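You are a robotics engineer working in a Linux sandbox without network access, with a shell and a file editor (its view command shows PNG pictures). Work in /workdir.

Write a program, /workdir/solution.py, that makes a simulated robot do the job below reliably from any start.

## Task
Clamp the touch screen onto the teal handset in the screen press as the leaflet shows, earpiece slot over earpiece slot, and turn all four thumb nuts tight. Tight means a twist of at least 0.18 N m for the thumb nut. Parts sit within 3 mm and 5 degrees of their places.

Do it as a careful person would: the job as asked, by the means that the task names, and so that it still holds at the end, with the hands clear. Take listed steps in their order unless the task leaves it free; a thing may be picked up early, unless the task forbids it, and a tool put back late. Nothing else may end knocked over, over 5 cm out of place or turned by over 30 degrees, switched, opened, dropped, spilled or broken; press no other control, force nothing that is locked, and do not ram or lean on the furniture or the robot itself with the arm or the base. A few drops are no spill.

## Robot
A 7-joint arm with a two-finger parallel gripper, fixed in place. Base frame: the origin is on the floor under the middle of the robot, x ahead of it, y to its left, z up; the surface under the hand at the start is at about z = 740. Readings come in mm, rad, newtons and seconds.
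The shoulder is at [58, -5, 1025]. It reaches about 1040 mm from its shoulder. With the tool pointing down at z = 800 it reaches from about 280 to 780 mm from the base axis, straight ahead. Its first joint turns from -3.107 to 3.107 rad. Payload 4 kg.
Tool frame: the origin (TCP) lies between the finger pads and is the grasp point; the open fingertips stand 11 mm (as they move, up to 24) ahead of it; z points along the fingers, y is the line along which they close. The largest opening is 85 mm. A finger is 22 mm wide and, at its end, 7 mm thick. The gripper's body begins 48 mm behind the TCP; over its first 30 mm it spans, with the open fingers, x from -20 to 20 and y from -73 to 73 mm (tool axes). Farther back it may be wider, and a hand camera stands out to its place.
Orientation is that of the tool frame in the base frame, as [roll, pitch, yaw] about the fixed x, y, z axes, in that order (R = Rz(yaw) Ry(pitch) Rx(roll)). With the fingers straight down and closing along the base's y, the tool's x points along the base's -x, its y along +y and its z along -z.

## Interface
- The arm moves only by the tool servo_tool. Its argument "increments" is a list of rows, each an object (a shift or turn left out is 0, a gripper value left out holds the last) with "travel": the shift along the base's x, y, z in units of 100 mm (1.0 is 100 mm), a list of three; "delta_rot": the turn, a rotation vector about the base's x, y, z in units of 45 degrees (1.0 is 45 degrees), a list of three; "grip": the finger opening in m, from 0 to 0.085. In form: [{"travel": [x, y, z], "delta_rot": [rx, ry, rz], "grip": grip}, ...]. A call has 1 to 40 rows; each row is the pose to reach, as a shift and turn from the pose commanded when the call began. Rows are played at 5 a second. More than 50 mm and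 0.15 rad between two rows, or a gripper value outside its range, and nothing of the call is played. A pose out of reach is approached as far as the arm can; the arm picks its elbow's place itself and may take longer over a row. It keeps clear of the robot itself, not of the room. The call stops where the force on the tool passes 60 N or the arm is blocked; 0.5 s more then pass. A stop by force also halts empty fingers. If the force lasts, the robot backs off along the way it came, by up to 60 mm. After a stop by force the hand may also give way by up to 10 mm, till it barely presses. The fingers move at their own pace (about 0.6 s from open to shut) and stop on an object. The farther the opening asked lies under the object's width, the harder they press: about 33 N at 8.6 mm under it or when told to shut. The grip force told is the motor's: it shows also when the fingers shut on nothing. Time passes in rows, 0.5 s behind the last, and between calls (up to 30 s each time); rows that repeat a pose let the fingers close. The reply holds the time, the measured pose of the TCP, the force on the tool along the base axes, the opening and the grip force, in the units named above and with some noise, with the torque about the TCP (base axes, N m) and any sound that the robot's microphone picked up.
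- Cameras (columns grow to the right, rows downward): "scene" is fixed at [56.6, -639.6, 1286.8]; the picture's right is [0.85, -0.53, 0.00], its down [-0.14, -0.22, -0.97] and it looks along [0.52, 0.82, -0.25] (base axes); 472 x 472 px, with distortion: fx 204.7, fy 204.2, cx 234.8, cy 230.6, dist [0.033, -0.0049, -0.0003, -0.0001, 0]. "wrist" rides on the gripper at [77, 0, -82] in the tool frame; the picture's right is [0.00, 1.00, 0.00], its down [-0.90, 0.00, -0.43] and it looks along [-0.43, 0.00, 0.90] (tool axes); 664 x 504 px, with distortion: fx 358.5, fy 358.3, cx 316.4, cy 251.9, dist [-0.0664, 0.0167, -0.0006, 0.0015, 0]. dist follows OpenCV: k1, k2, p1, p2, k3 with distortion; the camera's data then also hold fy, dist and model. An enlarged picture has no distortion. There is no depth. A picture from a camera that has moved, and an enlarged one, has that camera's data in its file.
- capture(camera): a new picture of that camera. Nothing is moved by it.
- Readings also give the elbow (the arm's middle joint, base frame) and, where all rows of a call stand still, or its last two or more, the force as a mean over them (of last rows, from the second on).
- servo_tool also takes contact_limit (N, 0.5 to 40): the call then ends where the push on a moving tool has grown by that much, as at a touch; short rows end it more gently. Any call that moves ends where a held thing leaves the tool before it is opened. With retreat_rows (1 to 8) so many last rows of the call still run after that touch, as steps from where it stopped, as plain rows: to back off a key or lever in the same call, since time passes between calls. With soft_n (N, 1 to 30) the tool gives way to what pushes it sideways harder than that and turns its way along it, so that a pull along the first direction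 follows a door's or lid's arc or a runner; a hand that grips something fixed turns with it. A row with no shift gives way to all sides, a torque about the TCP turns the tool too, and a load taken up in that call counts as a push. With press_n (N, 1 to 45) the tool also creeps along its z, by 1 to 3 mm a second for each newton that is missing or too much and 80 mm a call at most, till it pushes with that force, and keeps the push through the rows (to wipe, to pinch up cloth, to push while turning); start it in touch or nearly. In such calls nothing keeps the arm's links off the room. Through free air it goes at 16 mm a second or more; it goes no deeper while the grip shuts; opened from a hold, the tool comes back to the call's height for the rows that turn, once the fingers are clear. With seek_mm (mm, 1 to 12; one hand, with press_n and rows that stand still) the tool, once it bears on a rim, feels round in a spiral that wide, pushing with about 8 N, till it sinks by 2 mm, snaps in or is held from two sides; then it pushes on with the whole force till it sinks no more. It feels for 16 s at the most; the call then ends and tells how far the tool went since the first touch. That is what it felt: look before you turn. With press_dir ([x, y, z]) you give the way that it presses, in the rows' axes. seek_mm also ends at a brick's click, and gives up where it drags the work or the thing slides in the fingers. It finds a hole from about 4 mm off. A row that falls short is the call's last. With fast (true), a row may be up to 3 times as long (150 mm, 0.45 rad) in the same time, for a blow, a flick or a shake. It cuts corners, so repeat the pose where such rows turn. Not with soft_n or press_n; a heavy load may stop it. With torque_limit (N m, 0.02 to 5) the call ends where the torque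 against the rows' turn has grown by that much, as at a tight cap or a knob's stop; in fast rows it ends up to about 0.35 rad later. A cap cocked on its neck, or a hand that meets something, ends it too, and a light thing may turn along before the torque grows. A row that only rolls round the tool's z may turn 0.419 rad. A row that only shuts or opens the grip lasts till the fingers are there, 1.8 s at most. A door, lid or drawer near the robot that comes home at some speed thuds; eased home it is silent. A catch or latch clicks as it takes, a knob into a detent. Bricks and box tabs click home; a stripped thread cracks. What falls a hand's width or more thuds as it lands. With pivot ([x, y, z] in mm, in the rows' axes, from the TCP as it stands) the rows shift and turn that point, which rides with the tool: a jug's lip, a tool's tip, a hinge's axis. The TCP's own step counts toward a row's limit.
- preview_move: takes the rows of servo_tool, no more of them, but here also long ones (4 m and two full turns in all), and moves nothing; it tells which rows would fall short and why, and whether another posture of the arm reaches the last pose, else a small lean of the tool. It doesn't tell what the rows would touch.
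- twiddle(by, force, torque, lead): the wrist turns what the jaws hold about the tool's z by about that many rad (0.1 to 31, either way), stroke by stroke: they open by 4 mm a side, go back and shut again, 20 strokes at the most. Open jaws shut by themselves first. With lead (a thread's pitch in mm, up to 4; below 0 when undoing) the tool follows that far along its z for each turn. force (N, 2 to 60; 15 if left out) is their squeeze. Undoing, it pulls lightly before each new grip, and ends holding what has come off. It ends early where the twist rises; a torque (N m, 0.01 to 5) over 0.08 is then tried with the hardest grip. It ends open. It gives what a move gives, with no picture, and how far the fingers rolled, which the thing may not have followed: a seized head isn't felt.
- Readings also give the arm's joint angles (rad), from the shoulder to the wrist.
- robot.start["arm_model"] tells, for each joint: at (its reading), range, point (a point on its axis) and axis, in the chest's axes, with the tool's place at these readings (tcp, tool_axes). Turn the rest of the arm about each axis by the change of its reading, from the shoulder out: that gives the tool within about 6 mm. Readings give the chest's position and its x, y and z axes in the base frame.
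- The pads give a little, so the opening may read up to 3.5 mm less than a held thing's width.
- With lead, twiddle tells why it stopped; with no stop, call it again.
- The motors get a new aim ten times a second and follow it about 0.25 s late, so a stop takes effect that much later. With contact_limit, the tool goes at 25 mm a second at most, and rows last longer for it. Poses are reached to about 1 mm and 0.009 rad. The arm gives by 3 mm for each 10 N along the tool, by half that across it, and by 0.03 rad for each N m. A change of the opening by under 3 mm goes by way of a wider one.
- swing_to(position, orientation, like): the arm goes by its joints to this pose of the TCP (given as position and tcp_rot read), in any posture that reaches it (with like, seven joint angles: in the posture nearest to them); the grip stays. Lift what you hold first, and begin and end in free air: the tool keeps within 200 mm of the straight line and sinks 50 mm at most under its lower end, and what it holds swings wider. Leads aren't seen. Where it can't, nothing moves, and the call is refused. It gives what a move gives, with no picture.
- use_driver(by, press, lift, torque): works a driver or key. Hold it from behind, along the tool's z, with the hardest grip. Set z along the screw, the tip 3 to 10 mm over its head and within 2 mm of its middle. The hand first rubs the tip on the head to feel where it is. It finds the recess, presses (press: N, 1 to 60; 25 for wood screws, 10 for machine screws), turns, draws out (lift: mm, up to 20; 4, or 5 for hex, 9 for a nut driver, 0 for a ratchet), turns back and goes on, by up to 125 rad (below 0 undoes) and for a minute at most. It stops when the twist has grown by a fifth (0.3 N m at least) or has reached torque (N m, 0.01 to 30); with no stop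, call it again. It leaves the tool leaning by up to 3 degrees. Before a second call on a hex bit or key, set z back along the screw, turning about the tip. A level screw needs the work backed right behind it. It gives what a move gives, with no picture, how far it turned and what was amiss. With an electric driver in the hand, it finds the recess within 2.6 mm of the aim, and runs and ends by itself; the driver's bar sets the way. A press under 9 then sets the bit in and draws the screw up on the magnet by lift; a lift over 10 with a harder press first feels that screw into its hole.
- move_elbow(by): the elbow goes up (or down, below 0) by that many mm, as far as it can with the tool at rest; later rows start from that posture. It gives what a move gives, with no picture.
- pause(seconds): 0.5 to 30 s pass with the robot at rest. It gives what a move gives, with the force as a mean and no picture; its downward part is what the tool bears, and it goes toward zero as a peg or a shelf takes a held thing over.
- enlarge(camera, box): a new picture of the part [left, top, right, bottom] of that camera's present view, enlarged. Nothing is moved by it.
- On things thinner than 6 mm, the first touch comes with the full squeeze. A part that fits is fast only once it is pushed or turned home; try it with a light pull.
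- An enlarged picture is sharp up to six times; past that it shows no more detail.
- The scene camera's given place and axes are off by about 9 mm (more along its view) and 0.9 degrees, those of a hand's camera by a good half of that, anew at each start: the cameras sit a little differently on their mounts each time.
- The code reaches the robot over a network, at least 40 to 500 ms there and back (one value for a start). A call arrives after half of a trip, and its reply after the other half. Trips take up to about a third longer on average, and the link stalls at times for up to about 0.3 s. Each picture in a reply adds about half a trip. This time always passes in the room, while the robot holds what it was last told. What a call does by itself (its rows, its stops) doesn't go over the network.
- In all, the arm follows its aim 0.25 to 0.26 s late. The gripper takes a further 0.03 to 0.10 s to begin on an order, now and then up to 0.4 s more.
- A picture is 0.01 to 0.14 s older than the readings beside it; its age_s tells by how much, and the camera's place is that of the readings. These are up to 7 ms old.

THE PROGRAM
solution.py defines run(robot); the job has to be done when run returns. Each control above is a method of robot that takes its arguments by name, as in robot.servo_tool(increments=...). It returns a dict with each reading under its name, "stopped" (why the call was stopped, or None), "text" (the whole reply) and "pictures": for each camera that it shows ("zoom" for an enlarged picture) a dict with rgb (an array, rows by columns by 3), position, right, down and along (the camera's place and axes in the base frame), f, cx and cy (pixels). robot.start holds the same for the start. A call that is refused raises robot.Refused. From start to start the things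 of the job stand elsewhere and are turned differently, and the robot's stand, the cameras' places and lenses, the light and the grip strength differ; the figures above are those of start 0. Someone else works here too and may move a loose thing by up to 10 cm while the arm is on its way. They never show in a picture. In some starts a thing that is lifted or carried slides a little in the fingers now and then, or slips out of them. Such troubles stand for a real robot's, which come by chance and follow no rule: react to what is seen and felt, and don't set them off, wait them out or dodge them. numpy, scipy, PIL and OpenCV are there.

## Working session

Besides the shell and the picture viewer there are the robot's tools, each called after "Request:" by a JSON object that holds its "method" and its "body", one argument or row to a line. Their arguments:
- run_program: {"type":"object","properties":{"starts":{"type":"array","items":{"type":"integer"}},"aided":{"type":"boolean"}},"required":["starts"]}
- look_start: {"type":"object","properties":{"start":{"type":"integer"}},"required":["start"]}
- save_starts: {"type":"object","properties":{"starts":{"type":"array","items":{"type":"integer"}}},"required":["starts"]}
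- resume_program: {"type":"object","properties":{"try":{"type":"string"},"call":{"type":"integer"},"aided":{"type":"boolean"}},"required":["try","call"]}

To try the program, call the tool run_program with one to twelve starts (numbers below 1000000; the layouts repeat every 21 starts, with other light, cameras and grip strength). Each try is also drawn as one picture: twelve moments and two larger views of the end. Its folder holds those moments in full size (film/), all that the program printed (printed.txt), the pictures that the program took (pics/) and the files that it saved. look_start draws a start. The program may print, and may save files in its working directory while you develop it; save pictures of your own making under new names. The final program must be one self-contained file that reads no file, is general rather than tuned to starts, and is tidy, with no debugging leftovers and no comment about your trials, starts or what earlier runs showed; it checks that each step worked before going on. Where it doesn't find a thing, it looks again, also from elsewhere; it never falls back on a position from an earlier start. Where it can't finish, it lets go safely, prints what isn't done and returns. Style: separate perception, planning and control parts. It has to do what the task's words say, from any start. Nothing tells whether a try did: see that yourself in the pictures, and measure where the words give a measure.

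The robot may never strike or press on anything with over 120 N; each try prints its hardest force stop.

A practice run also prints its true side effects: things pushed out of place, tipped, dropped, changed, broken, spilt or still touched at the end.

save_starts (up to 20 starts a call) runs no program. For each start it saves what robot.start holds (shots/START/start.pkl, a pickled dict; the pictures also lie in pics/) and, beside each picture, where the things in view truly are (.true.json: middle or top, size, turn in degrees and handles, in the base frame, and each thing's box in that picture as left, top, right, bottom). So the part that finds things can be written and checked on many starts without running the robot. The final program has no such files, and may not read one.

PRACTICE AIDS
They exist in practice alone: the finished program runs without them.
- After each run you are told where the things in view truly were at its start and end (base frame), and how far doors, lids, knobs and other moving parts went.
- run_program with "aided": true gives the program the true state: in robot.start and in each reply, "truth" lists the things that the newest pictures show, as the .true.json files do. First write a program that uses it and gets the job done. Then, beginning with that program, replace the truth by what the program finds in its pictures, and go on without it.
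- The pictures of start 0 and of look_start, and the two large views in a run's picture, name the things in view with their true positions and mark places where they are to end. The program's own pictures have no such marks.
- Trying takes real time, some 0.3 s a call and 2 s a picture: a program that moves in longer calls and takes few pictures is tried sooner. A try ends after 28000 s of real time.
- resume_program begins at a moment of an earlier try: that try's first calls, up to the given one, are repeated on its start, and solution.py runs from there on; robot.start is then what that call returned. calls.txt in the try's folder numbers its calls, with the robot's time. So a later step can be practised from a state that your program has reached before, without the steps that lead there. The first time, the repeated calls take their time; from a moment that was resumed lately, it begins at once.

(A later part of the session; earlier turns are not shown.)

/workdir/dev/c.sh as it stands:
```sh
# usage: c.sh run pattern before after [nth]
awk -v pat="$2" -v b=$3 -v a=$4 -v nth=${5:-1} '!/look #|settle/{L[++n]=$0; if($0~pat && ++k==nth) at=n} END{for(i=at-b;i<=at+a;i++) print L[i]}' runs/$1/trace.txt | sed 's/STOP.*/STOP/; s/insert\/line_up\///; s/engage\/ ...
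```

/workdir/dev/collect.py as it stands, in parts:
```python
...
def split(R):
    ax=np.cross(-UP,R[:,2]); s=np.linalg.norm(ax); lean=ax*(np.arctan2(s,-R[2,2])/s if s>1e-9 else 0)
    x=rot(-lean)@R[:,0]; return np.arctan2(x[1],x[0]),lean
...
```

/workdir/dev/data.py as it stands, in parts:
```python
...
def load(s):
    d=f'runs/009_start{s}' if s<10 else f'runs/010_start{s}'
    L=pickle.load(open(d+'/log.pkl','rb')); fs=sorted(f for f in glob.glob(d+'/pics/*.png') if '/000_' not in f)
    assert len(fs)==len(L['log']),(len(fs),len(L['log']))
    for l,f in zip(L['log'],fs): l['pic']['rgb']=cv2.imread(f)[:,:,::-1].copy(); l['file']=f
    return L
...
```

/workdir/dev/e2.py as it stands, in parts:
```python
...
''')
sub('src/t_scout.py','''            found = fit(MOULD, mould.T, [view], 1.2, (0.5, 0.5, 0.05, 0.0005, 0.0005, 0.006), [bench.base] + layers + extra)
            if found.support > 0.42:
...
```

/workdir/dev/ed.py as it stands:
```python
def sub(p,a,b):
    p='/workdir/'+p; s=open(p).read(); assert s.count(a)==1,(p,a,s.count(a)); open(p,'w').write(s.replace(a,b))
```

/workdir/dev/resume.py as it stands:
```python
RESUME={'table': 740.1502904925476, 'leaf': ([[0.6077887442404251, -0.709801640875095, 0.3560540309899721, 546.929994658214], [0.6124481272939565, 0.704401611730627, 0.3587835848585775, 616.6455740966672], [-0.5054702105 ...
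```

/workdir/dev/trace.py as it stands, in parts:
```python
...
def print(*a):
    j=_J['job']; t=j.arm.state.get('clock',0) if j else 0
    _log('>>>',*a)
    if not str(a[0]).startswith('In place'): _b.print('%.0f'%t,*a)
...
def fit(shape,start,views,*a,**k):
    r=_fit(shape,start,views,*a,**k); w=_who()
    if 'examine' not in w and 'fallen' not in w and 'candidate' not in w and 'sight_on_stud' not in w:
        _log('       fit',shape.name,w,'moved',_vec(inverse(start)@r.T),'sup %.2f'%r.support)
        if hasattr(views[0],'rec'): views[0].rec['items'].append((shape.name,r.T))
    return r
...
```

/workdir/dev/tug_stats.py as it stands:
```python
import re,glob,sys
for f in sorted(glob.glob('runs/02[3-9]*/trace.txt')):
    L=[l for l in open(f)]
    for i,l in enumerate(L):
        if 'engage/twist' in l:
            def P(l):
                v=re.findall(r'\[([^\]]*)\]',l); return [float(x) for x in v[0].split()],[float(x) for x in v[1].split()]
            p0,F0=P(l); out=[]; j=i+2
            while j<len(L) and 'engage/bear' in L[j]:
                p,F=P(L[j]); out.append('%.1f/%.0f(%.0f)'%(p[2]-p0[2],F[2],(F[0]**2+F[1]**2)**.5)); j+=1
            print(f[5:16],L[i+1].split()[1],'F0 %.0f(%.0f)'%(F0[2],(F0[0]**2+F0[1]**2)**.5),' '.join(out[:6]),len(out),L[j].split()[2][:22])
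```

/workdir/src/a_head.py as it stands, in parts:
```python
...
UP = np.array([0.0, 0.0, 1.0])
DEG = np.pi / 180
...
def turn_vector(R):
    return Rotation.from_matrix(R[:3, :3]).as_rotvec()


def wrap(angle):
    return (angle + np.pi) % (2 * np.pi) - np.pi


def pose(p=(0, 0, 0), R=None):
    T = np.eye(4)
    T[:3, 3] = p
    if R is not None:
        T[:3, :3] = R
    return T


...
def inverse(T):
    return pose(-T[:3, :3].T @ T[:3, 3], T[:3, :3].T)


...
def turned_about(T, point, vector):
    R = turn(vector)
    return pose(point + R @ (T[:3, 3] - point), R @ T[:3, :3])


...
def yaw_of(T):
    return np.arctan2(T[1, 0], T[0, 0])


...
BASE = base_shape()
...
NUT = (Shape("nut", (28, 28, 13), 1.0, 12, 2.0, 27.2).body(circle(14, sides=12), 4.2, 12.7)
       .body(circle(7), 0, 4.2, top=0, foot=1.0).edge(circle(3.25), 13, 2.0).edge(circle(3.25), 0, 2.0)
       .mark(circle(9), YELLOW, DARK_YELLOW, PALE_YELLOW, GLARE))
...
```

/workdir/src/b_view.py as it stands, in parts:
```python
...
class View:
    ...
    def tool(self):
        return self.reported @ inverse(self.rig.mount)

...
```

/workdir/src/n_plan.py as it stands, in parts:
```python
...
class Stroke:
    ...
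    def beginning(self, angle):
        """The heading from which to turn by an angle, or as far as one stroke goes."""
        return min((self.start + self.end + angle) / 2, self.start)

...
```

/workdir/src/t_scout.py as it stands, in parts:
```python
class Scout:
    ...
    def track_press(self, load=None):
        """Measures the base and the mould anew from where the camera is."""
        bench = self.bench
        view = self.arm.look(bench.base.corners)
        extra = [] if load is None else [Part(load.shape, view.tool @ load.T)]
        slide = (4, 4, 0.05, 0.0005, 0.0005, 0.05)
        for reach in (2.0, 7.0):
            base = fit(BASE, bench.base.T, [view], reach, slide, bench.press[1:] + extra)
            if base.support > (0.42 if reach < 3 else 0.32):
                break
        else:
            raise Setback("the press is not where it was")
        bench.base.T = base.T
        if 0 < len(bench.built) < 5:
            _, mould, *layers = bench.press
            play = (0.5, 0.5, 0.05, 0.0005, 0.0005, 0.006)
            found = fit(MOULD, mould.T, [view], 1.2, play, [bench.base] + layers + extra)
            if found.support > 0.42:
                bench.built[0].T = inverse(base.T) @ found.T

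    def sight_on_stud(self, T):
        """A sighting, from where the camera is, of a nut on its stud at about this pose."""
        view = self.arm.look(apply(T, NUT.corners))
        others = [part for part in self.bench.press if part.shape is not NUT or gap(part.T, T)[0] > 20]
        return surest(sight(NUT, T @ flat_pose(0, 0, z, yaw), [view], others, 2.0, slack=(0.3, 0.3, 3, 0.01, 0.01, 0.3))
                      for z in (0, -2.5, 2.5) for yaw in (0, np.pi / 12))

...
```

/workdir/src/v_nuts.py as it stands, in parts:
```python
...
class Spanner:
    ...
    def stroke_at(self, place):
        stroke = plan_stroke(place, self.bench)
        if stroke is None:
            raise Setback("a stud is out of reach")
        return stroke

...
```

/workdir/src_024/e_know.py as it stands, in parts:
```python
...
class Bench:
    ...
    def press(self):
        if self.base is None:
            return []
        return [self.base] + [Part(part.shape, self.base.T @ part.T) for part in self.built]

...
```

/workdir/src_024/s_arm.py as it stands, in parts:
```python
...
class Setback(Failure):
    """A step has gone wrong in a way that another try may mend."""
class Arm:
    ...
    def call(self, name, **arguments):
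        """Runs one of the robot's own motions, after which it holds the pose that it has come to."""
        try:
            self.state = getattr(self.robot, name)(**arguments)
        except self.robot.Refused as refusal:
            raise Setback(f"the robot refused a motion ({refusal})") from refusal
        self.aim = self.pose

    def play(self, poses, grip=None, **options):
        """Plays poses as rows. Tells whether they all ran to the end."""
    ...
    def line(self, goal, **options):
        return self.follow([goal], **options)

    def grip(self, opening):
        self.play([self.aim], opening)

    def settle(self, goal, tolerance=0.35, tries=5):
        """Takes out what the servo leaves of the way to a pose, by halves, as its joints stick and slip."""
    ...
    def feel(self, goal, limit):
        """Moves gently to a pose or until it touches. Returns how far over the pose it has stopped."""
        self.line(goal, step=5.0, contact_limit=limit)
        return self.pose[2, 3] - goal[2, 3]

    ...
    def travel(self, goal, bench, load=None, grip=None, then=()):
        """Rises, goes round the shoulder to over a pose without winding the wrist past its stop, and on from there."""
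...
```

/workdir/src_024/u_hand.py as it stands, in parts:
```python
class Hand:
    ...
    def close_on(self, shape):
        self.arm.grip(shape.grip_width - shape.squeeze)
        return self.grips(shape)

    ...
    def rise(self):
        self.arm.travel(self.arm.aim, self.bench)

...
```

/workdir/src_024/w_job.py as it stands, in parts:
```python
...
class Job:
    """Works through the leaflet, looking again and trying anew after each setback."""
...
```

Request:
{"method": "run_program", "body": {
  "starts": [59,60,61,63,64,65,66]
}}

```text
start 59: the program ran to its end; ended at 1681 s after 1000 calls; force stops 0; side effects: none; picture: runs/025_start59/film.png
truly, at the start (base frame, mm): press base middle [336.0, 409.0, 779.0], turned 57.0 degrees; alignment mould middle [563.0, 377.0, 758.0], turned 50.0 degrees; glued teal handset middle [147.0, 540.0, 756.0], turned -42.0 degrees; touch screen middle [91.0, 479.0, 754.0], turned -42.0 degrees; silicone pad middle [259.0, 663.0, 756.0], turned -42.0 degrees; pressure plate middle [203.0, 602.0, 758.0], turned -42.0 degrees; clamp bar middle [708.0, 271.0, 750.0], turned -113.0 degrees; clamp bar middle [433.0, 258.0, 749.0], turned -69.0 degrees; nylon collar middle [614.0, 72.0, 749.0], turned -118.0 degrees; nylon collar middle [611.0, 222.0, 749.0], turned 79.0 degrees; nylon collar middle [657.0, 26.0, 744.0], turned 68.0 degrees; nylon collar middle [652.0, 241.0, 749.0], turned -29.0 degrees; thumb nut middle [325.0, 202.0, 746.0], turned 60.0 degrees; thumb nut middle [451.0, 122.0, 751.0], turned 136.0 degrees; thumb nut middle [364.0, 144.0, 749.0], turned -92.0 degrees; thumb nut middle [696.0, 78.0, 746.0], turned 34.0 degrees
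truly, at the end (base frame, mm): press base middle [336.0, 409.0, 779.0], turned 57.0 degrees; alignment mould middle [336.0, 409.0, 770.0], turned 57.0 degrees; glued teal handset middle [336.0, 409.0, 767.0], turned 57.0 degrees; touch screen middle [336.0, 409.0, 772.0], turned 57.0 degrees; silicone pad middle [336.0, 408.0, 776.0], turned -123.0 degrees; pressure plate middle [336.0, 409.0, 784.0], turned -123.0 degrees; clamp bar middle [314.0, 378.0, 795.0], turned -123.0 degrees; clamp bar middle [356.0, 441.0, 795.0], turned -123.0 degrees; nylon collar middle [313.0, 469.0, 805.0], turned -50.0 degrees; nylon collar middle [358.0, 349.0, 806.0], turned 125.0 degrees; nylon collar middle [399.0, 413.0, 806.0], turned 132.0 degrees; nylon collar middle [271.0, 406.0, 805.0], turned 15.0 degrees; thumb nut middle [271.0, 406.0, 816.0], turned 167.0 degrees; thumb nut middle [313.0, 470.0, 816.0], turned -50.0 degrees; thumb nut middle [400.0, 413.0, 817.0], turned 169.0 degrees; thumb nut middle [358.0, 349.0, 817.0], turned -154.0 degrees
605 Setback: the fingers missed the bar.
616 The bar is not where it was expected; looking for it.
1681 The screen is clamped and all four nuts are tight.

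start 60: the program ran to its end; ended at 1551 s after 871 calls; force stops 0; side effects: none; picture: runs/025_start60/film.png
truly, at the start (base frame, mm): press base middle [459.0, 449.0, 779.0], turned -139.0 degrees; alignment mould middle [696.0, 200.0, 759.0], turned -100.0 degrees; glued teal handset middle [158.0, 535.0, 756.0], turned -41.0 degrees; touch screen middle [103.0, 472.0, 754.0], turned -41.0 degrees; silicone pad middle [267.0, 660.0, 756.0], turned -41.0 degrees; pressure plate middle [212.0, 598.0, 758.0], turned -41.0 degrees; clamp bar middle [593.0, 395.0, 748.0], turned -59.0 degrees; clamp bar middle [267.0, 272.0, 746.0], turned -174.0 degrees; nylon collar middle [433.0, 167.0, 749.0], turned -157.0 degrees; nylon collar middle [423.0, 286.0, 744.0], turned -97.0 degrees; nylon collar middle [445.0, 123.0, 749.0], turned 125.0 degrees; thumb nut middle [446.0, 251.0, 749.0], turned 133.0 degrees; thumb nut middle [557.0, -15.0, 747.0], turned -101.0 degrees; thumb nut middle [375.0, 162.0, 751.0], turned -131.0 degrees; thumb nut middle [710.0, 34.0, 746.0], turned -175.0 degrees; layer parts board middle [181.0, 561.0, 746.0], turned -41.0 degrees
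truly, at the end (base frame, mm): press base middle [458.0, 448.0, 779.0], turned -140.0 degrees; alignment mould middle [458.0, 448.0, 770.0], turned -140.0 degrees; glued teal handset middle [458.0, 448.0, 767.0], turned -140.0 degrees; touch screen middle [458.0, 448.0, 772.0], turned -140.0 degrees; silicone pad middle [458.0, 448.0, 776.0], turned -140.0 degrees; pressure plate middle [458.0, 448.0, 784.0], turned -140.0 degrees; clamp bar middle [487.0, 472.0, 795.0], turned 40.0 degrees; clamp bar middle [430.0, 424.0, 795.0], turned -140.0 degrees; nylon collar middle [520.0, 433.0, 805.0], turned -41.0 degrees; nylon collar middle [396.0, 464.0, 805.0], turned 156.0 degrees; thumb nut middle [454.0, 513.0, 816.0], turned 166.0 degrees; thumb nut middle [396.0, 464.0, 816.0], turned 66.0 degrees; thumb nut middle [463.0, 384.0, 817.0], turned 2.0 degrees; thumb nut middle [521.0, 433.0, 816.0], turned -49.0 degrees; layer parts board middle [181.0, 561.0, 746.0], turned -41.0 degrees; leaflet middle [656.0, 635.0, 873.0], turned -47.0 degrees
1551 The screen is clamped and all four nuts are tight.

start 61: the program ran to its end; ended at 1470 s after 850 calls; force stops 0; side effects: none; picture: runs/025_start61/film.png
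truly, at the start (base frame, mm): press base middle [386.0, 545.0, 779.0], turned 128.0 degrees; alignment mould middle [575.0, 334.0, 759.0], turned -45.0 degrees; glued teal handset middle [87.0, 612.0, 756.0], turned -39.0 degrees; touch screen middle [34.0, 547.0, 754.0], turned -39.0 degrees; silicone pad middle [192.0, 740.0, 756.0], turned -39.0 degrees; pressure plate middle [139.0, 676.0, 758.0], turned -39.0 degrees; clamp bar middle [467.0, 319.0, 751.0], turned -135.0 degrees; clamp bar middle [329.0, 184.0, 751.0], turned 28.0 degrees; nylon collar middle [518.0, 445.0, 749.0], turned -26.0 degrees; nylon collar middle [657.0, 236.0, 749.0], turned 164.0 degrees; nylon collar middle [577.0, 465.0, 744.0], turned 17.0 degrees; nylon collar middle [449.0, 234.0, 749.0], turned -39.0 degrees; thumb nut middle [258.0, 352.0, 746.0], turned -176.0 degrees; thumb nut middle [574.0, 28.0, 746.0], turned -177.0 degrees; thumb nut middle [557.0, 128.0, 747.0], turned 171.0 degrees; thumb nut middle [374.0, 317.0, 750.0], turned 29.0 degrees
truly, at the end (base frame, mm): press base middle [386.0, 544.0, 779.0], turned 127.0 degrees; alignment mould middle [386.0, 544.0, 770.0], turned 127.0 degrees; glued teal handset middle [386.0, 545.0, 767.0], turned 127.0 degrees; touch screen middle [386.0, 544.0, 772.0], turned 127.0 degrees; silicone pad middle [386.0, 544.0, 776.0], turned -53.0 degrees; pressure plate middle [386.0, 544.0, 784.0], turned -53.0 degrees; clamp bar middle [409.0, 514.0, 795.0], turned -53.0 degrees; clamp bar middle [364.0, 574.0, 795.0], turned -53.0 degrees; nylon collar middle [405.0, 605.0, 806.0], turned -70.0 degrees; thumb nut middle [451.0, 545.0, 817.0], turned -58.0 degrees; thumb nut middle [368.0, 482.0, 816.0], turned -14.0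 degrees; thumb nut middle [405.0, 606.0, 816.0], turned -141.0 degrees; thumb nut middle [322.0, 543.0, 816.0], turned 67.0 degrees; clamp parts board middle [491.0, 251.0, 742.0], turned -45.0 degrees; leaflet middle [554.0, 684.0, 873.0], turned -44.0 degrees; layer parts board middle [109.0, 639.0, 746.0], turned -39.0 degrees
1470 The screen is clamped and all four nuts are tight.

start 63: the program ran to its end; ended at 1467 s after 938 calls; force stops 0; side effects: none; picture: runs/025_start63/film.png
truly, at the start (base frame, mm): press base middle [586.0, 355.0, 779.0], turned -92.0 degrees; alignment mould middle [677.0, 125.0, 759.0], turned 175.0 degrees; glued teal handset middle [491.0, 620.0, 756.0], turned -92.0 degrees; touch screen middle [408.0, 623.0, 754.0], turned -92.0 degrees; silicone pad middle [657.0, 613.0, 756.0], turned -92.0 degrees; pressure plate middle [574.0, 616.0, 758.0], turned -92.0 degrees; clamp bar middle [421.0, 287.0, 746.0], turned -62.0 degrees; clamp bar middle [459.0, 93.0, 751.0], turned 89.0 degrees; nylon collar middle [415.0, -132.0, 744.0], turned -102.0 degrees; nylon collar middle [538.0, -2.0, 749.0], turned 169.0 degrees; nylon collar middle [474.0, 209.0, 748.0], turned 121.0 degrees; nylon collar middle [773.0, 235.0, 744.0], turned 27.0 degrees; thumb nut middle [529.0, -81.0, 746.0], turned 172.0 degrees; thumb nut middle [582.0, -84.0, 746.0], turned 135.0 degrees; thumb nut middle [664.0, -39.0, 751.0], turned 37.0 degrees; thumb nut middle [720.0, 17.0, 746.0], turned -144.0 degrees
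truly, at the end (base frame, mm): press base middle [585.0, 357.0, 779.0], turned -92.0 degrees; alignment mould middle [585.0, 357.0, 770.0], turned -92.0 degrees; glued teal handset middle [584.0, 357.0, 767.0], turned -92.0 degrees; touch screen middle [585.0, 357.0, 772.0], turned -92.0 degrees; silicone pad middle [584.0, 356.0, 776.0], turned -92.0 degrees; pressure plate middle [585.0, 357.0, 784.0], turned -92.0 degrees; clamp bar middle [584.0, 318.0, 795.0], turned -92.0 degrees; clamp bar middle [586.0, 394.0, 795.0], turned 88.0 degrees; nylon collar middle [532.0, 321.0, 806.0], turned 49.0 degrees; thumb nut middle [635.0, 317.0, 816.0], turned -37.0 degrees; thumb nut middle [534.0, 397.0, 816.0], turned -168.0 degrees; thumb nut middle [531.0, 321.0, 816.0], turned 20.0 degrees; clamp parts board middle [525.0, 80.0, 742.0], turned -90.0 degrees; layer parts board middle [526.0, 618.0, 746.0], turned -92.0 degrees; leaflet middle [914.0, 327.0, 873.0], turned -90.0 degrees
365 Setback: the bar has moved.
381 The bar is not where it was expected; looking for it.
1467 The screen is clamped and all four nuts are tight.

start 64: the program ran to its end; ended at 1342 s after 817 calls; force stops 0; side effects: none; picture: runs/025_start64/film.png
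truly, at the start (base frame, mm): press base middle [327.0, 584.0, 779.0], turned -153.0 degrees; alignment mould middle [510.0, 442.0, 759.0], turned 42.0 degrees; glued teal handset middle [41.0, 654.0, 756.0], turned -43.0 degrees; touch screen middle [-15.0, 593.0, 754.0], turned -43.0 degrees; silicone pad middle [154.0, 775.0, 756.0], turned -43.0 degrees; pressure plate middle [98.0, 715.0, 758.0], turned -43.0 degrees; clamp bar middle [197.0, 449.0, 746.0], turned -153.0 degrees; clamp bar middle [265.0, 362.0, 746.0], turned -48.0 degrees; nylon collar middle [529.0, 298.0, 749.0], turned 148.0 degrees; nylon collar middle [362.0, 212.0, 749.0], turned 140.0 degrees; nylon collar middle [565.0, 145.0, 744.0], turned -86.0 degrees; nylon collar middle [383.0, 264.0, 749.0], turned 128.0 degrees; thumb nut middle [425.0, 81.0, 747.0], turned 26.0 degrees; thumb nut middle [632.0, 236.0, 746.0], turned -145.0 degrees; thumb nut middle [583.0, 379.0, 751.0], turned 105.0 degrees; thumb nut middle [384.0, 443.0, 746.0], turned 145.0 degrees
truly, at the end (base frame, mm): press base middle [328.0, 578.0, 779.0], turned -154.0 degrees; alignment mould middle [328.0, 578.0, 770.0], turned 26.0 degrees; glued teal handset middle [328.0, 578.0, 767.0], turned -154.0 degrees; touch screen middle [328.0, 578.0, 772.0], turned -154.0 degrees; silicone pad middle [328.0, 578.0, 776.0], turned -154.0 degrees; pressure plate middle [328.0, 578.0, 784.0], turned -154.0 degrees; clamp bar middle [294.0, 561.0, 795.0], turned -153.0 degrees; clamp bar middle [361.0, 595.0, 795.0], turned 26.0 degrees; nylon collar middle [384.0, 549.0, 806.0], turned 165.0 degrees; nylon collar middle [271.0, 607.0, 806.0], turned -47.0 degrees; thumb nut middle [385.0, 548.0, 816.0], turned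 -3.0 degrees; thumb nut middle [316.0, 515.0, 817.0], turned -90.0 degrees; thumb nut middle [271.0, 608.0, 816.0], turned -98.0 degrees; layer parts board middle [65.0, 680.0, 746.0], turned -43.0 degrees; clamp parts board middle [450.0, 290.0, 742.0], turned -44.0 degrees; leaflet middle [522.0, 718.0, 873.0], turned -45.0 degrees
1342 The screen is clamped and all four nuts are tight.

start 65: the program ran to its end; ended at 1719 s after 951 calls; force stops 0; side effects: none; picture: runs/025_start65/film.png
truly, at the start (base frame, mm): press base middle [388.0, 457.0, 779.0], turned 134.0 degrees; alignment mould middle [656.0, 269.0, 759.0], turned 123.0 degrees; glued teal handset middle [95.0, 594.0, 756.0], turned -54.0 degrees; touch screen middle [28.0, 545.0, 754.0], turned -54.0 degrees; silicone pad middle [229.0, 692.0, 756.0], turned -54.0 degrees; pressure plate middle [162.0, 643.0, 758.0], turned -54.0 degrees; clamp bar middle [230.0, 347.0, 746.0], turned 27.0 degrees; clamp bar middle [362.0, 215.0, 751.0], turned 73.0 degrees; nylon collar middle [360.0, 115.0, 744.0], turned 77.0 degrees; nylon collar middle [441.0, 71.0, 748.0], turned 15.0 degrees; nylon collar middle [431.0, 318.0, 744.0], turned -134.0 degrees; nylon collar middle [552.0, 390.0, 749.0], turned 121.0 degrees; thumb nut middle [279.0, 197.0, 746.0], turned -133.0 degrees; thumb nut middle [516.0, 17.0, 747.0], turned 167.0 degrees; thumb nut middle [586.0, 446.0, 746.0], turned 11.0 degrees; thumb nut middle [581.0, 39.0, 746.0], turned -29.0 degrees
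truly, at the end (base frame, mm): press base middle [384.0, 459.0, 779.0], turned 133.0 degrees; alignment mould middle [384.0, 460.0, 770.0], turned -47.0 degrees; glued teal handset middle [384.0, 460.0, 767.0], turned 133.0 degrees; touch screen middle [384.0, 459.0, 772.0], turned 133.0 degrees; silicone pad middle [384.0, 459.0, 776.0], turned -47.0 degrees; pressure plate middle [384.0, 460.0, 784.0], turned -47.0 degrees; clamp bar middle [359.0, 487.0, 795.0], turned -48.0 degrees; clamp bar middle [409.0, 431.0, 795.0], turned 133.0 degrees; nylon collar middle [397.0, 522.0, 805.0], turned 22.0 degrees; thumb nut middle [372.0, 396.0, 816.0], turned 13.0 degrees; thumb nut middle [320.0, 452.0, 816.0], turned -4.0 degrees; thumb nut middle [396.0, 523.0, 816.0], turned 171.0 degrees; thumb nut middle [448.0, 467.0, 816.0], turned 146.0 degrees; leaflet middle [592.0, 640.0, 873.0], turned -45.0 degrees; layer parts board middle [123.0, 614.0, 746.0], turned -54.0 degrees; clamp parts board middle [529.0, 213.0, 742.0], turned -45.0 degrees
500 Setback: the collar lies askew in the fingers.
1718 The screen is clamped and all four nuts are tight.

start 66: the program ran to its end; ended at 1412 s after 767 calls; force stops 0; side effects: none; picture: runs/025_start66/film.png
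truly, at the start (base frame, mm): press base middle [426.0, 531.0, 779.0], turned -43.0 degrees; alignment mould middle [310.0, 382.0, 754.0], turned -112.0 degrees; glued teal handset middle [163.0, 608.0, 756.0], turned -45.0 degrees; touch screen middle [104.0, 549.0, 754.0], turned -45.0 degrees; silicone pad middle [280.0, 726.0, 756.0], turned -45.0 degrees; pressure plate middle [221.0, 667.0, 758.0], turned -45.0 degrees; clamp bar middle [507.0, 336.0, 751.0], turned -31.0 degrees; clamp bar middle [526.0, 140.0, 751.0], turned -161.0 degrees; nylon collar middle [669.0, 107.0, 744.0], turned -47.0 degrees; nylon collar middle [699.0, 250.0, 749.0], turned -64.0 degrees; nylon collar middle [754.0, 166.0, 744.0], turned 142.0 degrees; nylon collar middle [514.0, 599.0, 744.0], turned -79.0 degrees; thumb nut middle [515.0, 36.0, 746.0], turned -178.0 degrees; thumb nut middle [584.0, 252.0, 751.0], turned 150.0 degrees; thumb nut middle [402.0, 199.0, 751.0], turned 62.0 degrees; thumb nut middle [582.0, 534.0, 746.0], turned -167.0 degrees
truly, at the end (base frame, mm): press base middle [424.0, 532.0, 779.0], turned -44.0 degrees; alignment mould middle [424.0, 532.0, 770.0], turned -44.0 degrees; touch screen middle [424.0, 532.0, 772.0], turned -44.0 degrees; pressure plate middle [424.0, 532.0, 784.0], turned -44.0 degrees; clamp bar middle [451.0, 506.0, 795.0], turned -44.0 degrees; clamp bar middle [397.0, 558.0, 795.0], turned -44.0 degrees; nylon collar middle [415.0, 469.0, 806.0], turned 163.0 degrees; thumb nut middle [361.0, 521.0, 817.0], turned -54.0 degrees; thumb nut middle [415.0, 468.0, 816.0], turned -52.0 degrees; clamp parts board middle [546.0, 264.0, 742.0], turned -52.0 degrees; layer parts board middle [187.0, 633.0, 746.0], turned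 -45.0 degrees; leaflet middle [632.0, 707.0, 873.0], turned -41.0 degrees
1412 The screen is clamped and all four nuts are tight.
```

```bash
cd /workdir && ls runs | tail -8 && for r in runs/025_*; do echo $r; grep -h "tightened" $r/trace.txt | tail -4 | tr -s ' ' | tr '\n' ';'; echo; tail -1 $r/trace.txt; done; python3 dev/tug_stats.py | grep ^025 | awk '{print $NF}' | sort | uniq -c
```

```text
024_start58
025_start59
025_start60
025_start61
025_start63
025_start64
025_start65
025_start66
runs/025_start59
 tightened nut 1 by 0.40 height 70.14 True; tightened nut 2 by 0.45 height 70.07 True; tightened nut 3 by 0.56 height 69.92 True; tightened nut 4 by 0.31 height 70.12 True;
cpu 175.444523519 wall 2422.7872450351715 03:21
runs/025_start60
 tightened nut 1 by 0.03 height 70.10 True; tightened nut 2 by 0.42 height 70.09 True; tightened nut 3 by 0.07 height 69.94 True; tightened nut 4 by 0.62 height 70.00 True;
cpu 117.516360923 wall 2299.3975982666016 03:19
runs/025_start61
 tightened nut 1 by 0.02 height 70.09 True; tightened nut 2 by 0.45 height 70.07 True; tightened nut 3 by 0.50 height 70.05 True; tightened nut 4 by 0.42 height 69.69 True;
cpu 122.532676903 wall 2284.720810174942 03:18
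runs/025_start63
 tightened nut 1 by 0.41 height 70.08 True; tightened nut 2 by 0.54 height 70.04 True; tightened nut 3 by 0.64 height 69.89 True; tightened nut 4 by 0.29 height 70.12 True;
cpu 116.361698545 wall 2196.982958316803 03:17
runs/025_start64
 tightened nut 1 by 0.37 height 70.10 True; tightened nut 2 by 0.04 height 70.20 True; tightened nut 3 by 0.35 height 70.10 True; tightened nut 4 by 0.04 height 70.23 True;
cpu 107.667329456 wall 2023.2296748161316 03:14
runs/025_start65
 tightened nut 1 by 0.39 height 70.09 True; tightened nut 2 by 0.03 height 70.22 True; tightened nut 3 by 0.03 height 70.09 True; tightened nut 4 by 0.42 height 70.08 True;
cpu 121.718067553 wall 2456.734303712845 03:21
runs/025_start66
 tightened nut 1 by 0.02 height 70.09 True; tightened nut 2 by 0.45 height 70.09 True; tightened nut 3 by 0.51 height 70.05 True; tightened nut 4 by 0.28 height 70.01 True;
cpu 108.26634794 wall 2097.927325487137 03:15
      1 engage/draw_out/feel
     28 engage/leave/grip
```

View /workdir/runs/025_start64/film.png

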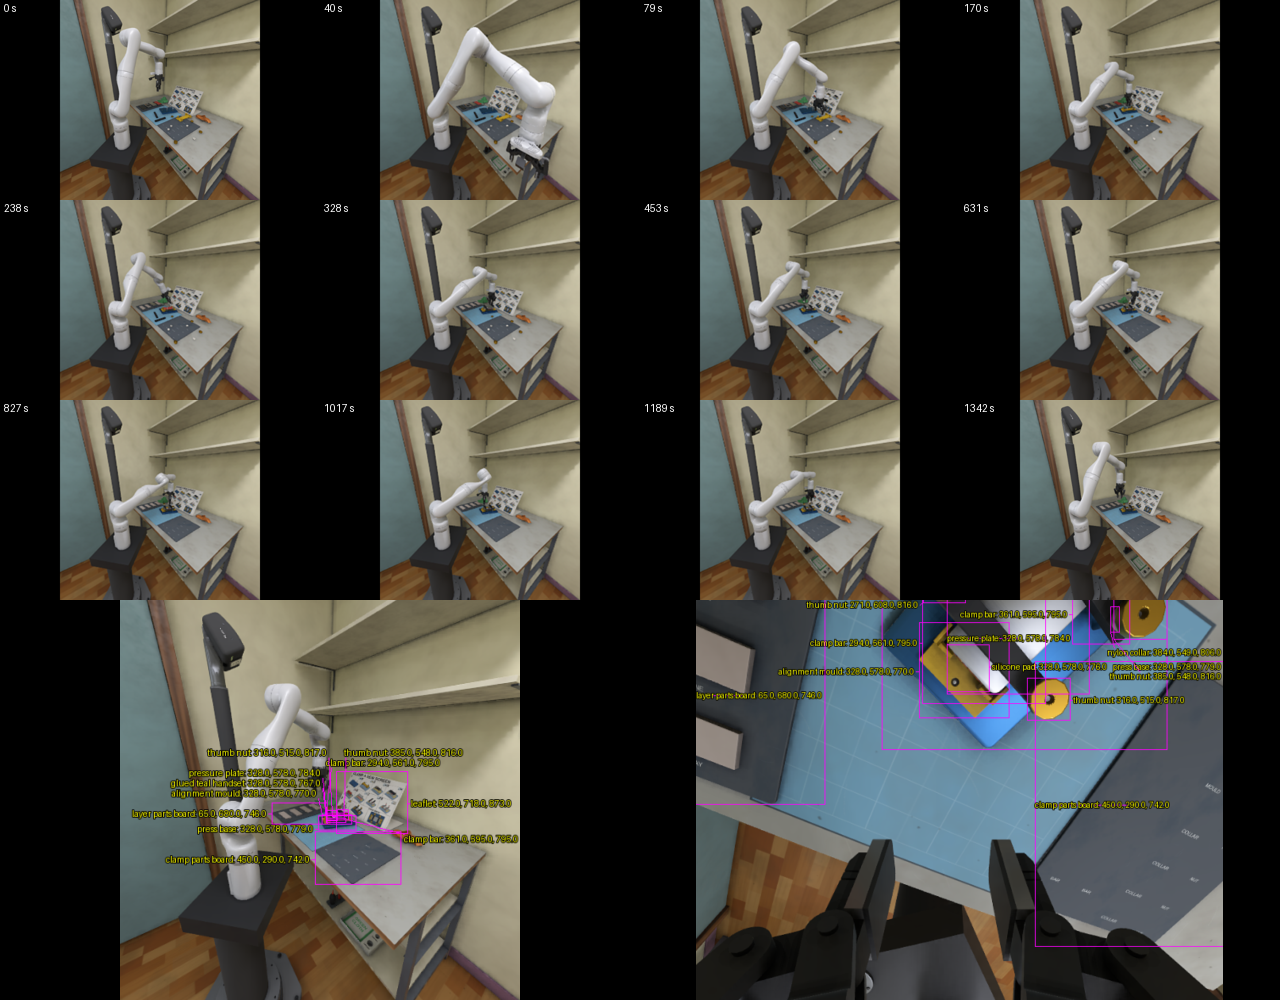

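```bash
cd /workdir && for r in runs/025_*; do echo -n "$r: "; grep -h "tighten/turn/twist" $r/trace.txt | grep STOP | tail -8 | sed 's/.*Mz \([^ ]*\) .*gf \([^ ]*\) .*/\1(\2)/' | tr '\n' ' '; echo; done; W=200 sh dev/c.sh 025_start59 "fingers missed" 16 16
```

```text
runs/025_start59: -0.2(25.8) 0.06(25.5) -0.14(25.9) -0.14(25.7) -0.06(25.1) 0.01(25.6) -0.23(25.3) -0.12(25.9) 
runs/025_start60: -0.07(26.4) -0.16(25.7) -0.11(26.0) -0.22(26.1) 0.13(25.6) -0.03(26.4) -0.2(26.1) -0.17(25.5) 
runs/025_start61: -0.03(30.7) 0.01(30.5) -0.03(30.9) -0.09(30.7) 0.08(30.3) -0.06(30.1) -0.01(30.6) -0.1(30.7) 
runs/025_start63: 0.06(27.9) 0.12(27.4) -0.15(27.6) -0.03(27.7) 0.05(28.2) -0.01(28.2) -0.2(28.1) -0.04(27.9) 
runs/025_start64: -0.15(31.7) -0.02(32.4) -0.08(31.1) -0.04(31.7) -0.07(31.8) -0.01(32.0) -0.03(31.9) -0.09(32.0) 
runs/025_start65: -0.02(43.9) -0.1(43.5) 0.03(43.8) 0.03(43.1) -0.08(44.2) 0.03(44.1) 0.08(44.0) -0.07(43.9) 
runs/025_start66: 0.02(25.8) -0.15(25.7) 0.0(25.9) -0.17(25.6) 0.07(25.6) 0.0(25.2) -0.08(25.5) -0.19(26.0) 
 374 583.5 park/leave/grip r1 [503.7 404.5 767.07] y88 F [-0.23 -0.13 0.2 ] Mz -0.01 w 29.3 gf 0.0 
 375 585.0 leave/rise/travel r4 [503.6 404. 871.27] y88 F [0.1 0.3 0. ] Mz 0.01 w 29.4 gf 0.1 
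 376 585.8 free_hand/rise/travel r1 [503.5 404. 870.77] y88 F [-0.57 0.11 0.18] Mz 0.0 w 29.4 gf 0.1 
 377 587.7 inspect/views_from/travel r6 [378.66 364.72 920.28] y56 F [-0.3 -0.5 -0.1] Mz 0.02 w 85.3 gf 0.1 
 379 589.3 inspect/views_from/travel r4 [280.76 432.86 920.46] y56 F [-0.3 -0.5 0.1] Mz -0.01 w 85.3 gf 0.1 
 examine base at [335.92 409.26 739.51] yaw 56.8 tilt 0.1 moved [-0.19 0.14 -0.09] sup 0.64 lik 0.94
=== state 380 clamp bar 2
 381 592.5 inspect/views_from/travel r8 [434.66 423.32 864.77] y43 F [-0.1 -0.1 -0.6] Mz 0.01 w 85.3 gf 0.1 
 383 594.4 inspect/views_from/travel r5 [515.97 336.68 865.48] y42 F [ 0.2 0. -0.2] Mz -0.03 w 85.3 gf 0.1 
 examine bar at [502.31 406.32 740.4 ] yaw -92.2 tilt 0.3 moved [-1.31 0.11 -0.16] sup 0.70 lik 1.00
 grasp bar polar [ 42.57 600.6 766.55 45.27 0. 0. ] open 33 cost 0.1 held [ 0.03 -0. 26.15 0.4 -0. 180. ]
 385 598.3 pick/travel r11 [502.21 407.55 815.43] y88 F [-0.9 0.2 0.1] Mz -0.01 w 33.0 gf 0.0 
 fit bar pick moved [-0.2 0.33 -0.02 0.01 0.12 0.05] sup 0.67
 387 601.4 pick/feel r11 [502.24 405.27 767.52] y88 F [-0.7 0.2 0. ] Mz 0.0 w 33.0 gf 0.1 
 390 604.2 pick/close_on/grip r1 [502.34 405.87 767.22] y88 F [-0.02 -0.34 -0.03] Mz -0.02 w 6.8 gf 0.1 
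 391 605.3 pick/grip r1 [502.34 405.87 767.12] y88 F [-0.25 -0.03 -0.23] Mz 0.02 w 32.8 gf 0.1 
>>> Setback: the fingers missed the bar.
 392 606.7 free_hand/rise/travel r4 [502.44 406.27 870.52] y88 F [0.6 0. 0. ] Mz 0.03 w 32.8 gf 0.2 
 393 608.7 inspect/views_from/travel r6 [378.55 364.42 920.42] y56 F [ 0.9 -0.5 0.4] Mz 0.0 w 85.2 gf 0.0 
 395 610.6 inspect/views_from/travel r5 [279.26 433.37 920.35] y56 F [-0.2 -0.3 -0.3] Mz 0.01 w 85.2 gf 0.1 
 examine base at [336.05 409.29 739.61] yaw 56.8 tilt 0.0 moved [0.13 0.02 0.11] sup 0.63 lik 0.95
=== state 396 clamp bar 2
 397 613.8 inspect/views_from/travel r8 [434.52 424.39 865.39] y42 F [-0.2 0.4 0.5] Mz 0.02 w 85.2 gf 0.0 
 399 615.7 inspect/views_from/travel r5 [516.31 335.76 864.99] y42 F [-0.9 -0.3 0.3] Mz 0.02 w 85.2 gf 0.0 
 examine bar at [495.76 405.65 736.53] yaw -88.3 tilt 8.4 moved [-6.58 0.22 -3.93] sup 0.07 lik 0.02
>>> The bar is not where it was expected; looking for it.
 401 618.6 search_about/views_from/travel r4 [572.15 362.53 929.96] y42 F [-0.7 -0.2 0.5] Mz 0.03 w 85.2 gf 0.0 
 403 620.7 search_about/views_from/travel r5 [464.54 480.52 930.17] y43 F [0.3 0.6 0. ] Mz 0.02 w 85.2 gf 0.0 
 405 622.8 search_about/views_from/travel r5 [383.56 404.7 929.44] y43 F [-0.6 -0.6 -0.6] Mz -0.02 w 85.2 gf 0.1 
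 407 624.9 search_about/views_from/travel r6 [491.19 288.26 930.93] y43 F [ 0.7 1.5 -0.3] Mz -0.02 w 85.2 gf 0.2 
 recognised [('bar', [476.0, 488.0, 746.0]), ('bar', [360.0, 443.0, 807.0]), ('bar', [482.0, 487.0, 778.0]), ('bar', [478.0, 487.0, 764.0])]
 409 629.0 inspect/views_from/travel r7 [489.55 412.19 865.15] y50 F [0.4 0.3 0. ] Mz -0.01 w 85.2 gf 0.2 
 411 630.9 inspect/views_from/travel r5 [398.57 489.26 865.85] y50 F [0.2 0.7 0.2] Mz 0.02 w 85.2 gf 0.3 
```

```bash
cd /workdir && W=170 sh dev/c.sh 025_start65 "askew" 14 3; python3 dev/tug_stats.py | grep ^025 | grep draw_out; grep -h "base.*moved" runs/025_start64/trace.txt | sed 's/.*fit base //; s/  */ /g' | awk '{ $1=$1; print }' | awk -F'[][]' '{split($2,a," "); if (a[1]^2+a[2]^2>1.5) print}' | head
```

```text
 fit base track_press moved [-0.19 0.73 -0.03 0. 0.02 -0.12] sup 0.42
 fit base track_press moved [-0.42 -3.67 -0.03 -0. 0.01 -0.07] sup 0.40
 297 488.5 insert/line_up r2 [452.81 465.45 850.11] y44 F [ 0.1 0.1 -0.5] Mz -0.04 w 17.5 gf 43.5 
 lined up: off [ 0.02 0.46 19.05] goal z 831.3 drop 0.0
 303 495.8 insert/lower/feel r5 [456.01 469.95 847.41] y44 F [-0.3 -0.3 0.2] Mz 0.0 w 17.6 gf 43.8 STOP
 304 497.2 insert/lower/feel r5 [455.41 470.55 846.91] y44 F [ 0.7 -0.2 -0.3] Mz 0.0 w 17.6 gf 43.5 STOP
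 305 498.6 insert/draw_out/feel r3 [455.51 470.35 852.91] y44 F [ 0.5 -0.9 0.8] Mz -0.02 w 17.6 gf 44.3 
 306 500.1 line_up/carry/travel r3 [451.31 466.15 876.21] y43 F [-0.6 -0.5 -0.6] Mz -0.03 w 17.6 gf 43.4 
 fit collar measure_load moved [-0.01 -0.08 0.85 -0. 0.26 0.58] sup 0.38
 fit collar measure_load moved [-1.05 -0.08 0.47 -0.88 8.72 0.53] sup 0.63
 fit collar measure_load moved [-2.15 -0.06 1.16 -1.45 16.78 -4.29] sup 0.61
 fit collar measure_load moved [ 0.17 -0.17 -0.19 -1.37 0.7 5.81] sup 0.64
 fit base track_press moved [ 0.17 0.03 -0.03 -0. 0.01 0.02] sup 0.40
 fit base track_press moved [ 0.19 0.04 -0.03 -0. 0.01 0.02] sup 0.40
>>> Setback: the collar lies askew in the fingers.
 309 504.2 park/carry/travel r9 [430.58 314.67 877.05] y41 F [-0.5 -0.1 -0.1] Mz 0.02 w 17.6 gf 43.7 
 310 505.6 free_hand/park r3 [430.38 313.67 806.05] y41 F [-0.4 0.1 -0.5] Mz 0.02 w 17.6 gf 44.0 
 311 508.2 free_hand/park/feel r9 [429.38 315.37 768.55] y41 F [0.5 0.4 0.3] Mz 0.0 w 17.6 gf 43.3 STOP
025_start64 4.09 F0 5(0) 0.4/0(0) 3.8/-0(1) 2 engage/draw_out/feel
examine base at [326.59 583.89 739.58] yaw -152.5 tilt 0.0 moved [0.14 0.12 0.19] sup 0.63 lik 0.75
examine base at [326.65 584.04 739.27] yaw -152.4 tilt 0.1 moved [ 0.09 -0.28 -0.27] sup 0.61 lik 0.76
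examine base at [326.57 584.09 739.46] yaw -152.4 tilt 0.1 moved [ 0.28 -0.16 0.17] sup 0.62 lik 0.70
engage/track_press moved [ 1.61 3. 0.01 -0. -0. -0.74] sup 0.47
engage/line_up/track_press moved [-0.32 2.45 0. -0. -0. -0.05] sup 0.66
run_down/track_press moved [ 0.25 1.45 -0. 0. 0. 0.11] sup 0.65
```

```bash
cd /workdir && cat > dev/track_stats.py <<'E'
import re,glob,sys,numpy as np
sups=[]
for f in sorted(glob.glob(sys.argv[1]+'/trace.txt')):
    L=[l for l in open(f)]
    for i,l in enumerate(L):
        if 'fit base' in l and 'track_press' in l:
            s=float(re.search(r'sup ([\d.]+)',l).group(1))
            if 'fit base' in L[i-1] and 'track_press' in L[i-1]:
                g=lambda l:' '.join(re.search(r'\[(.*)\]',l).group(1).split()[k] for k in (0,1,5))+' '+re.search(r'sup [\d.]+',l).group(0)
                print(f[5:16],g(L[i-1]),'->',g(l))
            else: sups.append(s)
print(len(sups),np.percentile(sups,(0,1,5,25,50,75)))
E
python3 dev/track_stats.py 'runs/02[45]*'; grep -n "tighten/turn/twist" runs/025_start59/trace.txt | tail -1; tail -62 runs/025_start59/trace.txt | grep -v "look #\|settle\|travel\|fit base" | sed 's/  */ /g' | cut -c1-230 | head -30; tail -3 runs/025_start59/calls.txt | cut -c1-200
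```

```text
024_start51 0.11 -1.94 0.85 sup 0.10 -> 3.14 -4.61 -5.89 sup 0.35
024_start51 0.06 -0.01 0.42 sup 0.29 -> 0.36 1.3 -0.36 sup 0.35
024_start52 -0.16 0.16 -0.14 sup 0.41 -> -0.16 0.15 -0.14 sup 0.41
024_start52 0.38 -0.87 0.77 sup 0.37 -> -0.03 2.31 -0.01 sup 0.46
024_start54 -0.38 0.43 -0.13 sup 0.38 -> -0.36 0.37 -0.08 sup 0.37
025_start60 1.04 0.68 -0.61 sup 0.41 -> 0.95 -1.27 -0.65 sup 0.60
025_start65 -0.19 0.73 -0.12 sup 0.42 -> -0.42 -3.67 -0.07 sup 0.40
025_start65 0.17 0.03 0.02 sup 0.40 -> 0.19 0.04 0.02 sup 0.40
025_start65 -0.01 0.68 -0.13 sup 0.39 -> -0.08 -3.68 -0.09 sup 0.37
025_start65 -0.5 0.11 -0. sup 0.39 -> -0.49 0.11 -0. sup 0.39
618 [0.1    0.4017 0.48   0.54   0.58   0.62  ]
1390: 996 1675.7 tighten/turn/twist            r31 [399.56 411.93 835.92] y101 F [ 0.2 -1.6  0.1] Mz -0.12 w 26.0 gf 25.9 STOP row 6: the torque grew by the amount asked; the c 
 height nut 1 seen 70.25 believed 70.20
 960 1629.9 tighten/approach/feel r8 [313.98 469.14 835.26] y131 F [ 0.2 -0.2 -0.4] Mz 0.03 w 38.0 gf 0.1 
 963 1633.0 turn/close_on/grip r1 [312.88 469.44 835.95] y130 F [0.25 0.54 0.02] Mz -0.01 w 26.2 gf 25.6 
 964 1636.2 tighten/turn/twist r31 [312.77 469.69 835.96] y107 F [-0.2 0.5 0.5] Mz -0.06 w 26.2 gf 25.1 STOP row 6: the torque grew by the amount asked; the c 
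 twist 0.40 of 2.40 False
 965 1637.2 tighten/let_go/grip r1 [312.77 469.69 835.96] y107 F [-0.12 0.05 0.33] Mz 0.01 w 38.2 gf 0.1 
 tightened nut 1 by 0.40 height 70.14 True
 height nut 2 seen 70.92 believed 70.14
 970 1643.3 tighten/approach/feel r8 [359. 348.73 835.45] y118 F [0. 0.3 0.5] Mz -0.01 w 38.0 gf 0.0 
 974 1647.5 turn/close_on/grip r1 [358.1 349.63 835.55] y118 F [0.22 0.18 0.51] Mz -0.02 w 28.2 gf 26.0 
 975 1650.0 tighten/turn/twist r31 [358.36 349.39 835.35] y92 F [-0.5 -0.5 0.4] Mz 0.01 w 26.1 gf 25.6 STOP row 8: the torque grew by the amount asked; the c 
 twist 0.45 of 2.40 False
 976 1651.1 tighten/let_go/grip r1 [358.46 350.09 835.25] y92 F [-0.32 -0.23 0.22] Mz 0.01 w 38.3 gf 0.0 
 tightened nut 2 by 0.45 height 70.07 True
 height nut 3 seen 70.17 believed 70.00
 981 1657.4 tighten/approach/feel r8 [272.06 405.3 834.32] y131 F [ 0.6 -0.6 0.4] Mz 0.01 w 38.3 gf 0.0 
 984 1660.2 turn/close_on/grip r1 [271.26 405.6 835.52] y131 F [ 0.5 0.16 -0.22] Mz 0.0 w 27.7 gf 26.3 
 985 1662.9 tighten/turn/twist r31 [271.14 406.54 835.52] y99 F [0.2 0.3 0.2] Mz -0.23 w 26.2 gf 25.3 STOP row 9: the torque grew by the amount asked; the c 
 twist 0.56 of 2.40 False
 986 1664.0 tighten/let_go/grip r1 [271.34 406.54 835.52] y100 F [ 0.23 -0.12 0.05] Mz -0.01 w 38.1 gf 0.1 
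 tightened nut 3 by 0.56 height 69.92 True
 height nut 4 seen 71.01 believed 70.17
 991 1670.4 tighten/approach/feel r8 [398.92 413.02 836.61] y119 F [-1.2 0.3 -0.7] Mz -0.02 w 37.8 gf 0.0 
 995 1674.0 turn/close_on/grip r1 [399.42 412.02 835.91] y119 F [-0.22 -0.42 0.12] Mz 0.01 w 27.6 gf 25.8 
 996 1675.7 tighten/turn/twist r31 [399.56 411.93 835.92] y101 F [ 0.2 -1.6 0.1] Mz -0.12 w 26.0 gf 25.9 STOP row 6: the torque grew by the amount asked; the c 
 twist 0.31 of 2.40 False
 997 1676.8 tighten/let_go/grip r1 [399.35 412.43 836.02] y102 F [ 0.14 -0.1 -0.29] Mz -0.02 w 37.8 gf 0.0 
 tightened nut 4 by 0.31 height 70.12 True
>>> The screen is clamped and all four nuts are tight.
cpu 175.444523519 wall 2422.7872450351715 03:21
998 1677.8 s servo_tool
999 1678.7 s servo_tool
1000 1680.9 s servo_tool
```

```bash
cd /workdir && cat > dev/e3.py <<'E'
from ed import sub
sub('src/t_scout.py','''        slide = (4, 4, 0.05, 0.0005, 0.0005, 0.05)
        for reach in (2.0, 7.0):
            base = fit(BASE, bench.base.T, [view], reach, slide, bench.press[1:] + extra)
            if base.support > (0.42 if reach < 3 else 0.32):
                break
        else:
            raise Setback("the press is not where it was")
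''','''        slide, riders = (4, 4, 0.05, 0.0005, 0.0005, 0.05), bench.press[1:] + extra
        base = fit(BASE, bench.base.T, [view], 2.0, slide, riders)
        if base.support < 0.5:
            moved = fit(BASE, bench.base.T, [view], 7.0, slide, riders)
            base = moved if moved.support > base.support + 0.04 else base
        if base.support < 0.32:
            raise Setback("the press is not where it was")
''')
E
cd dev && python3 e3.py && cd .. && cat > dev/exp_tight.py <<'E'
def _work(j):
    arm,sp,bench=j.arm,j.spanner,j.bench
    j.hand.rise()
    for t in j.threads:
        t.height=70.1
        stroke=sp.stroke_at(t.pose(bench)); h=stroke.beginning(1.0)
        arm.travel(stroke.tool(t.pose(bench),h),bench,grip=38); j.scout.track_press()
        top=arm.aim.copy()
        def yaw():
            s=j.scout.sight_on_stud(t.pose(bench)); return yaw_of(inverse(bench.base.T)@s.part.T)
        y0=yaw()
        hh=h-wrap(12*(h-y0))/12
        arm.feel(stroke.tool(t.pose(bench),hh),6); arm.settle(stroke.tool(t.pose(bench),hh),tolerance=0.6,tries=3)
        j.hand.close_on(NUT); a0=arm.pose; out=[]
        for k in range(14):
            T=turned_about(arm.aim,t.pose(bench)[:3,3],-UP*0.012); arm.play([T]*3)
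            out.append('%.3f:%.2f'%(-turn_vector(arm.pose@inverse(a0))[2],arm.state['torque'][2]))
            if arm.state['torque'][2]>0.22: break
        arm.call('pause',seconds=2.0); out.append('after 2 s %.2f'%arm.state['torque'][2])
        arm.grip(38); arm.line(top); arm.settle(top); j.scout.track_press(); y1=yaw()
        print(t.seat.label,' '.join(out),'| nut turned %.1f deg'%(wrap(12*(y1-y0))/12/DEG))
Job.work=_work
E
python3 - <<'E'
import pickle
S=pickle.load(open('/workdir/runs/025_start59/states.pkl','rb')); k=max(S); print(k)
open('/workdir/dev/resume.py','w').write('RESUME='+repr({**S[k],'call':1000}).replace('np.float64','float'))
E
python3 dev/build.py dev/trace.py dev/resume.py dev/exp_tight.py
```

```text
847
2116 lines
```

Request:
{"method": "resume_program", "body": {
  "try": "025_start59",
  "call": 1000
}}

```text
start 59: the program ran to its end; ended at 1771 s after 77 calls; force stops 0; side effects: none; picture: runs/026_start59/film.png
truly, at the start (base frame, mm): press base middle [336.0, 409.0, 779.0], turned 57.0 degrees; alignment mould middle [563.0, 377.0, 758.0], turned 50.0 degrees; glued teal handset middle [147.0, 540.0, 756.0], turned -42.0 degrees; touch screen middle [91.0, 479.0, 754.0], turned -42.0 degrees; silicone pad middle [259.0, 663.0, 756.0], turned -42.0 degrees; pressure plate middle [203.0, 602.0, 758.0], turned -42.0 degrees; clamp bar middle [708.0, 271.0, 750.0], turned -113.0 degrees; clamp bar middle [433.0, 258.0, 749.0], turned -69.0 degrees; nylon collar middle [614.0, 72.0, 749.0], turned -118.0 degrees; nylon collar middle [611.0, 222.0, 749.0], turned 79.0 degrees; nylon collar middle [657.0, 26.0, 744.0], turned 68.0 degrees; nylon collar middle [652.0, 241.0, 749.0], turned -29.0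 degrees; thumb nut middle [325.0, 202.0, 746.0], turned 60.0 degrees; thumb nut middle [451.0, 122.0, 751.0], turned 136.0 degrees; thumb nut middle [364.0, 144.0, 749.0], turned -92.0 degrees; thumb nut middle [696.0, 78.0, 746.0], turned 34.0 degrees
truly, at the end (base frame, mm): press base middle [336.0, 409.0, 779.0], turned 57.0 degrees; alignment mould middle [336.0, 409.0, 770.0], turned 57.0 degrees; glued teal handset middle [336.0, 409.0, 767.0], turned 57.0 degrees; touch screen middle [336.0, 409.0, 772.0], turned 57.0 degrees; silicone pad middle [336.0, 408.0, 776.0], turned -123.0 degrees; pressure plate middle [336.0, 409.0, 784.0], turned -123.0 degrees; clamp bar middle [314.0, 378.0, 795.0], turned -123.0 degrees; clamp bar middle [357.0, 441.0, 795.0], turned -123.0 degrees; nylon collar middle [313.0, 469.0, 805.0], turned -50.0 degrees; nylon collar middle [358.0, 349.0, 806.0], turned 125.0 degrees; nylon collar middle [399.0, 413.0, 806.0], turned 132.0 degrees; nylon collar middle [271.0, 406.0, 805.0], turned 15.0 degrees; thumb nut middle [271.0, 406.0, 816.0], turned 167.0 degrees; thumb nut middle [313.0, 470.0, 816.0], turned -51.0 degrees; thumb nut middle [400.0, 413.0, 816.0], turned 167.0 degrees; thumb nut middle [359.0, 349.0, 817.0], turned -154.0 degrees
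1698 nut 1 0.007:0.22 0.014:0.35 after 2 s 0.35 | nut turned -1.1 deg
1719 nut 2 0.003:0.31 after 2 s 0.22 | nut turned -0.2 deg
1736 nut 3 0.014:0.24 after 2 s 0.05 | nut turned -1.0 deg
1768 nut 4 0.008:0.15 0.024:0.09 0.031:0.13 0.043:0.11 0.057:0.14 0.075:0.01 0.080:0.11 0.094:0.11 0.108:0.10 0.122:0.11 0.132:0.07 0.146:0.04 0.157:0.08 0.170:0.10 after 2 s 0.05 | nut turned -2.5 deg
1771 Not done: tightening the nuts.
```

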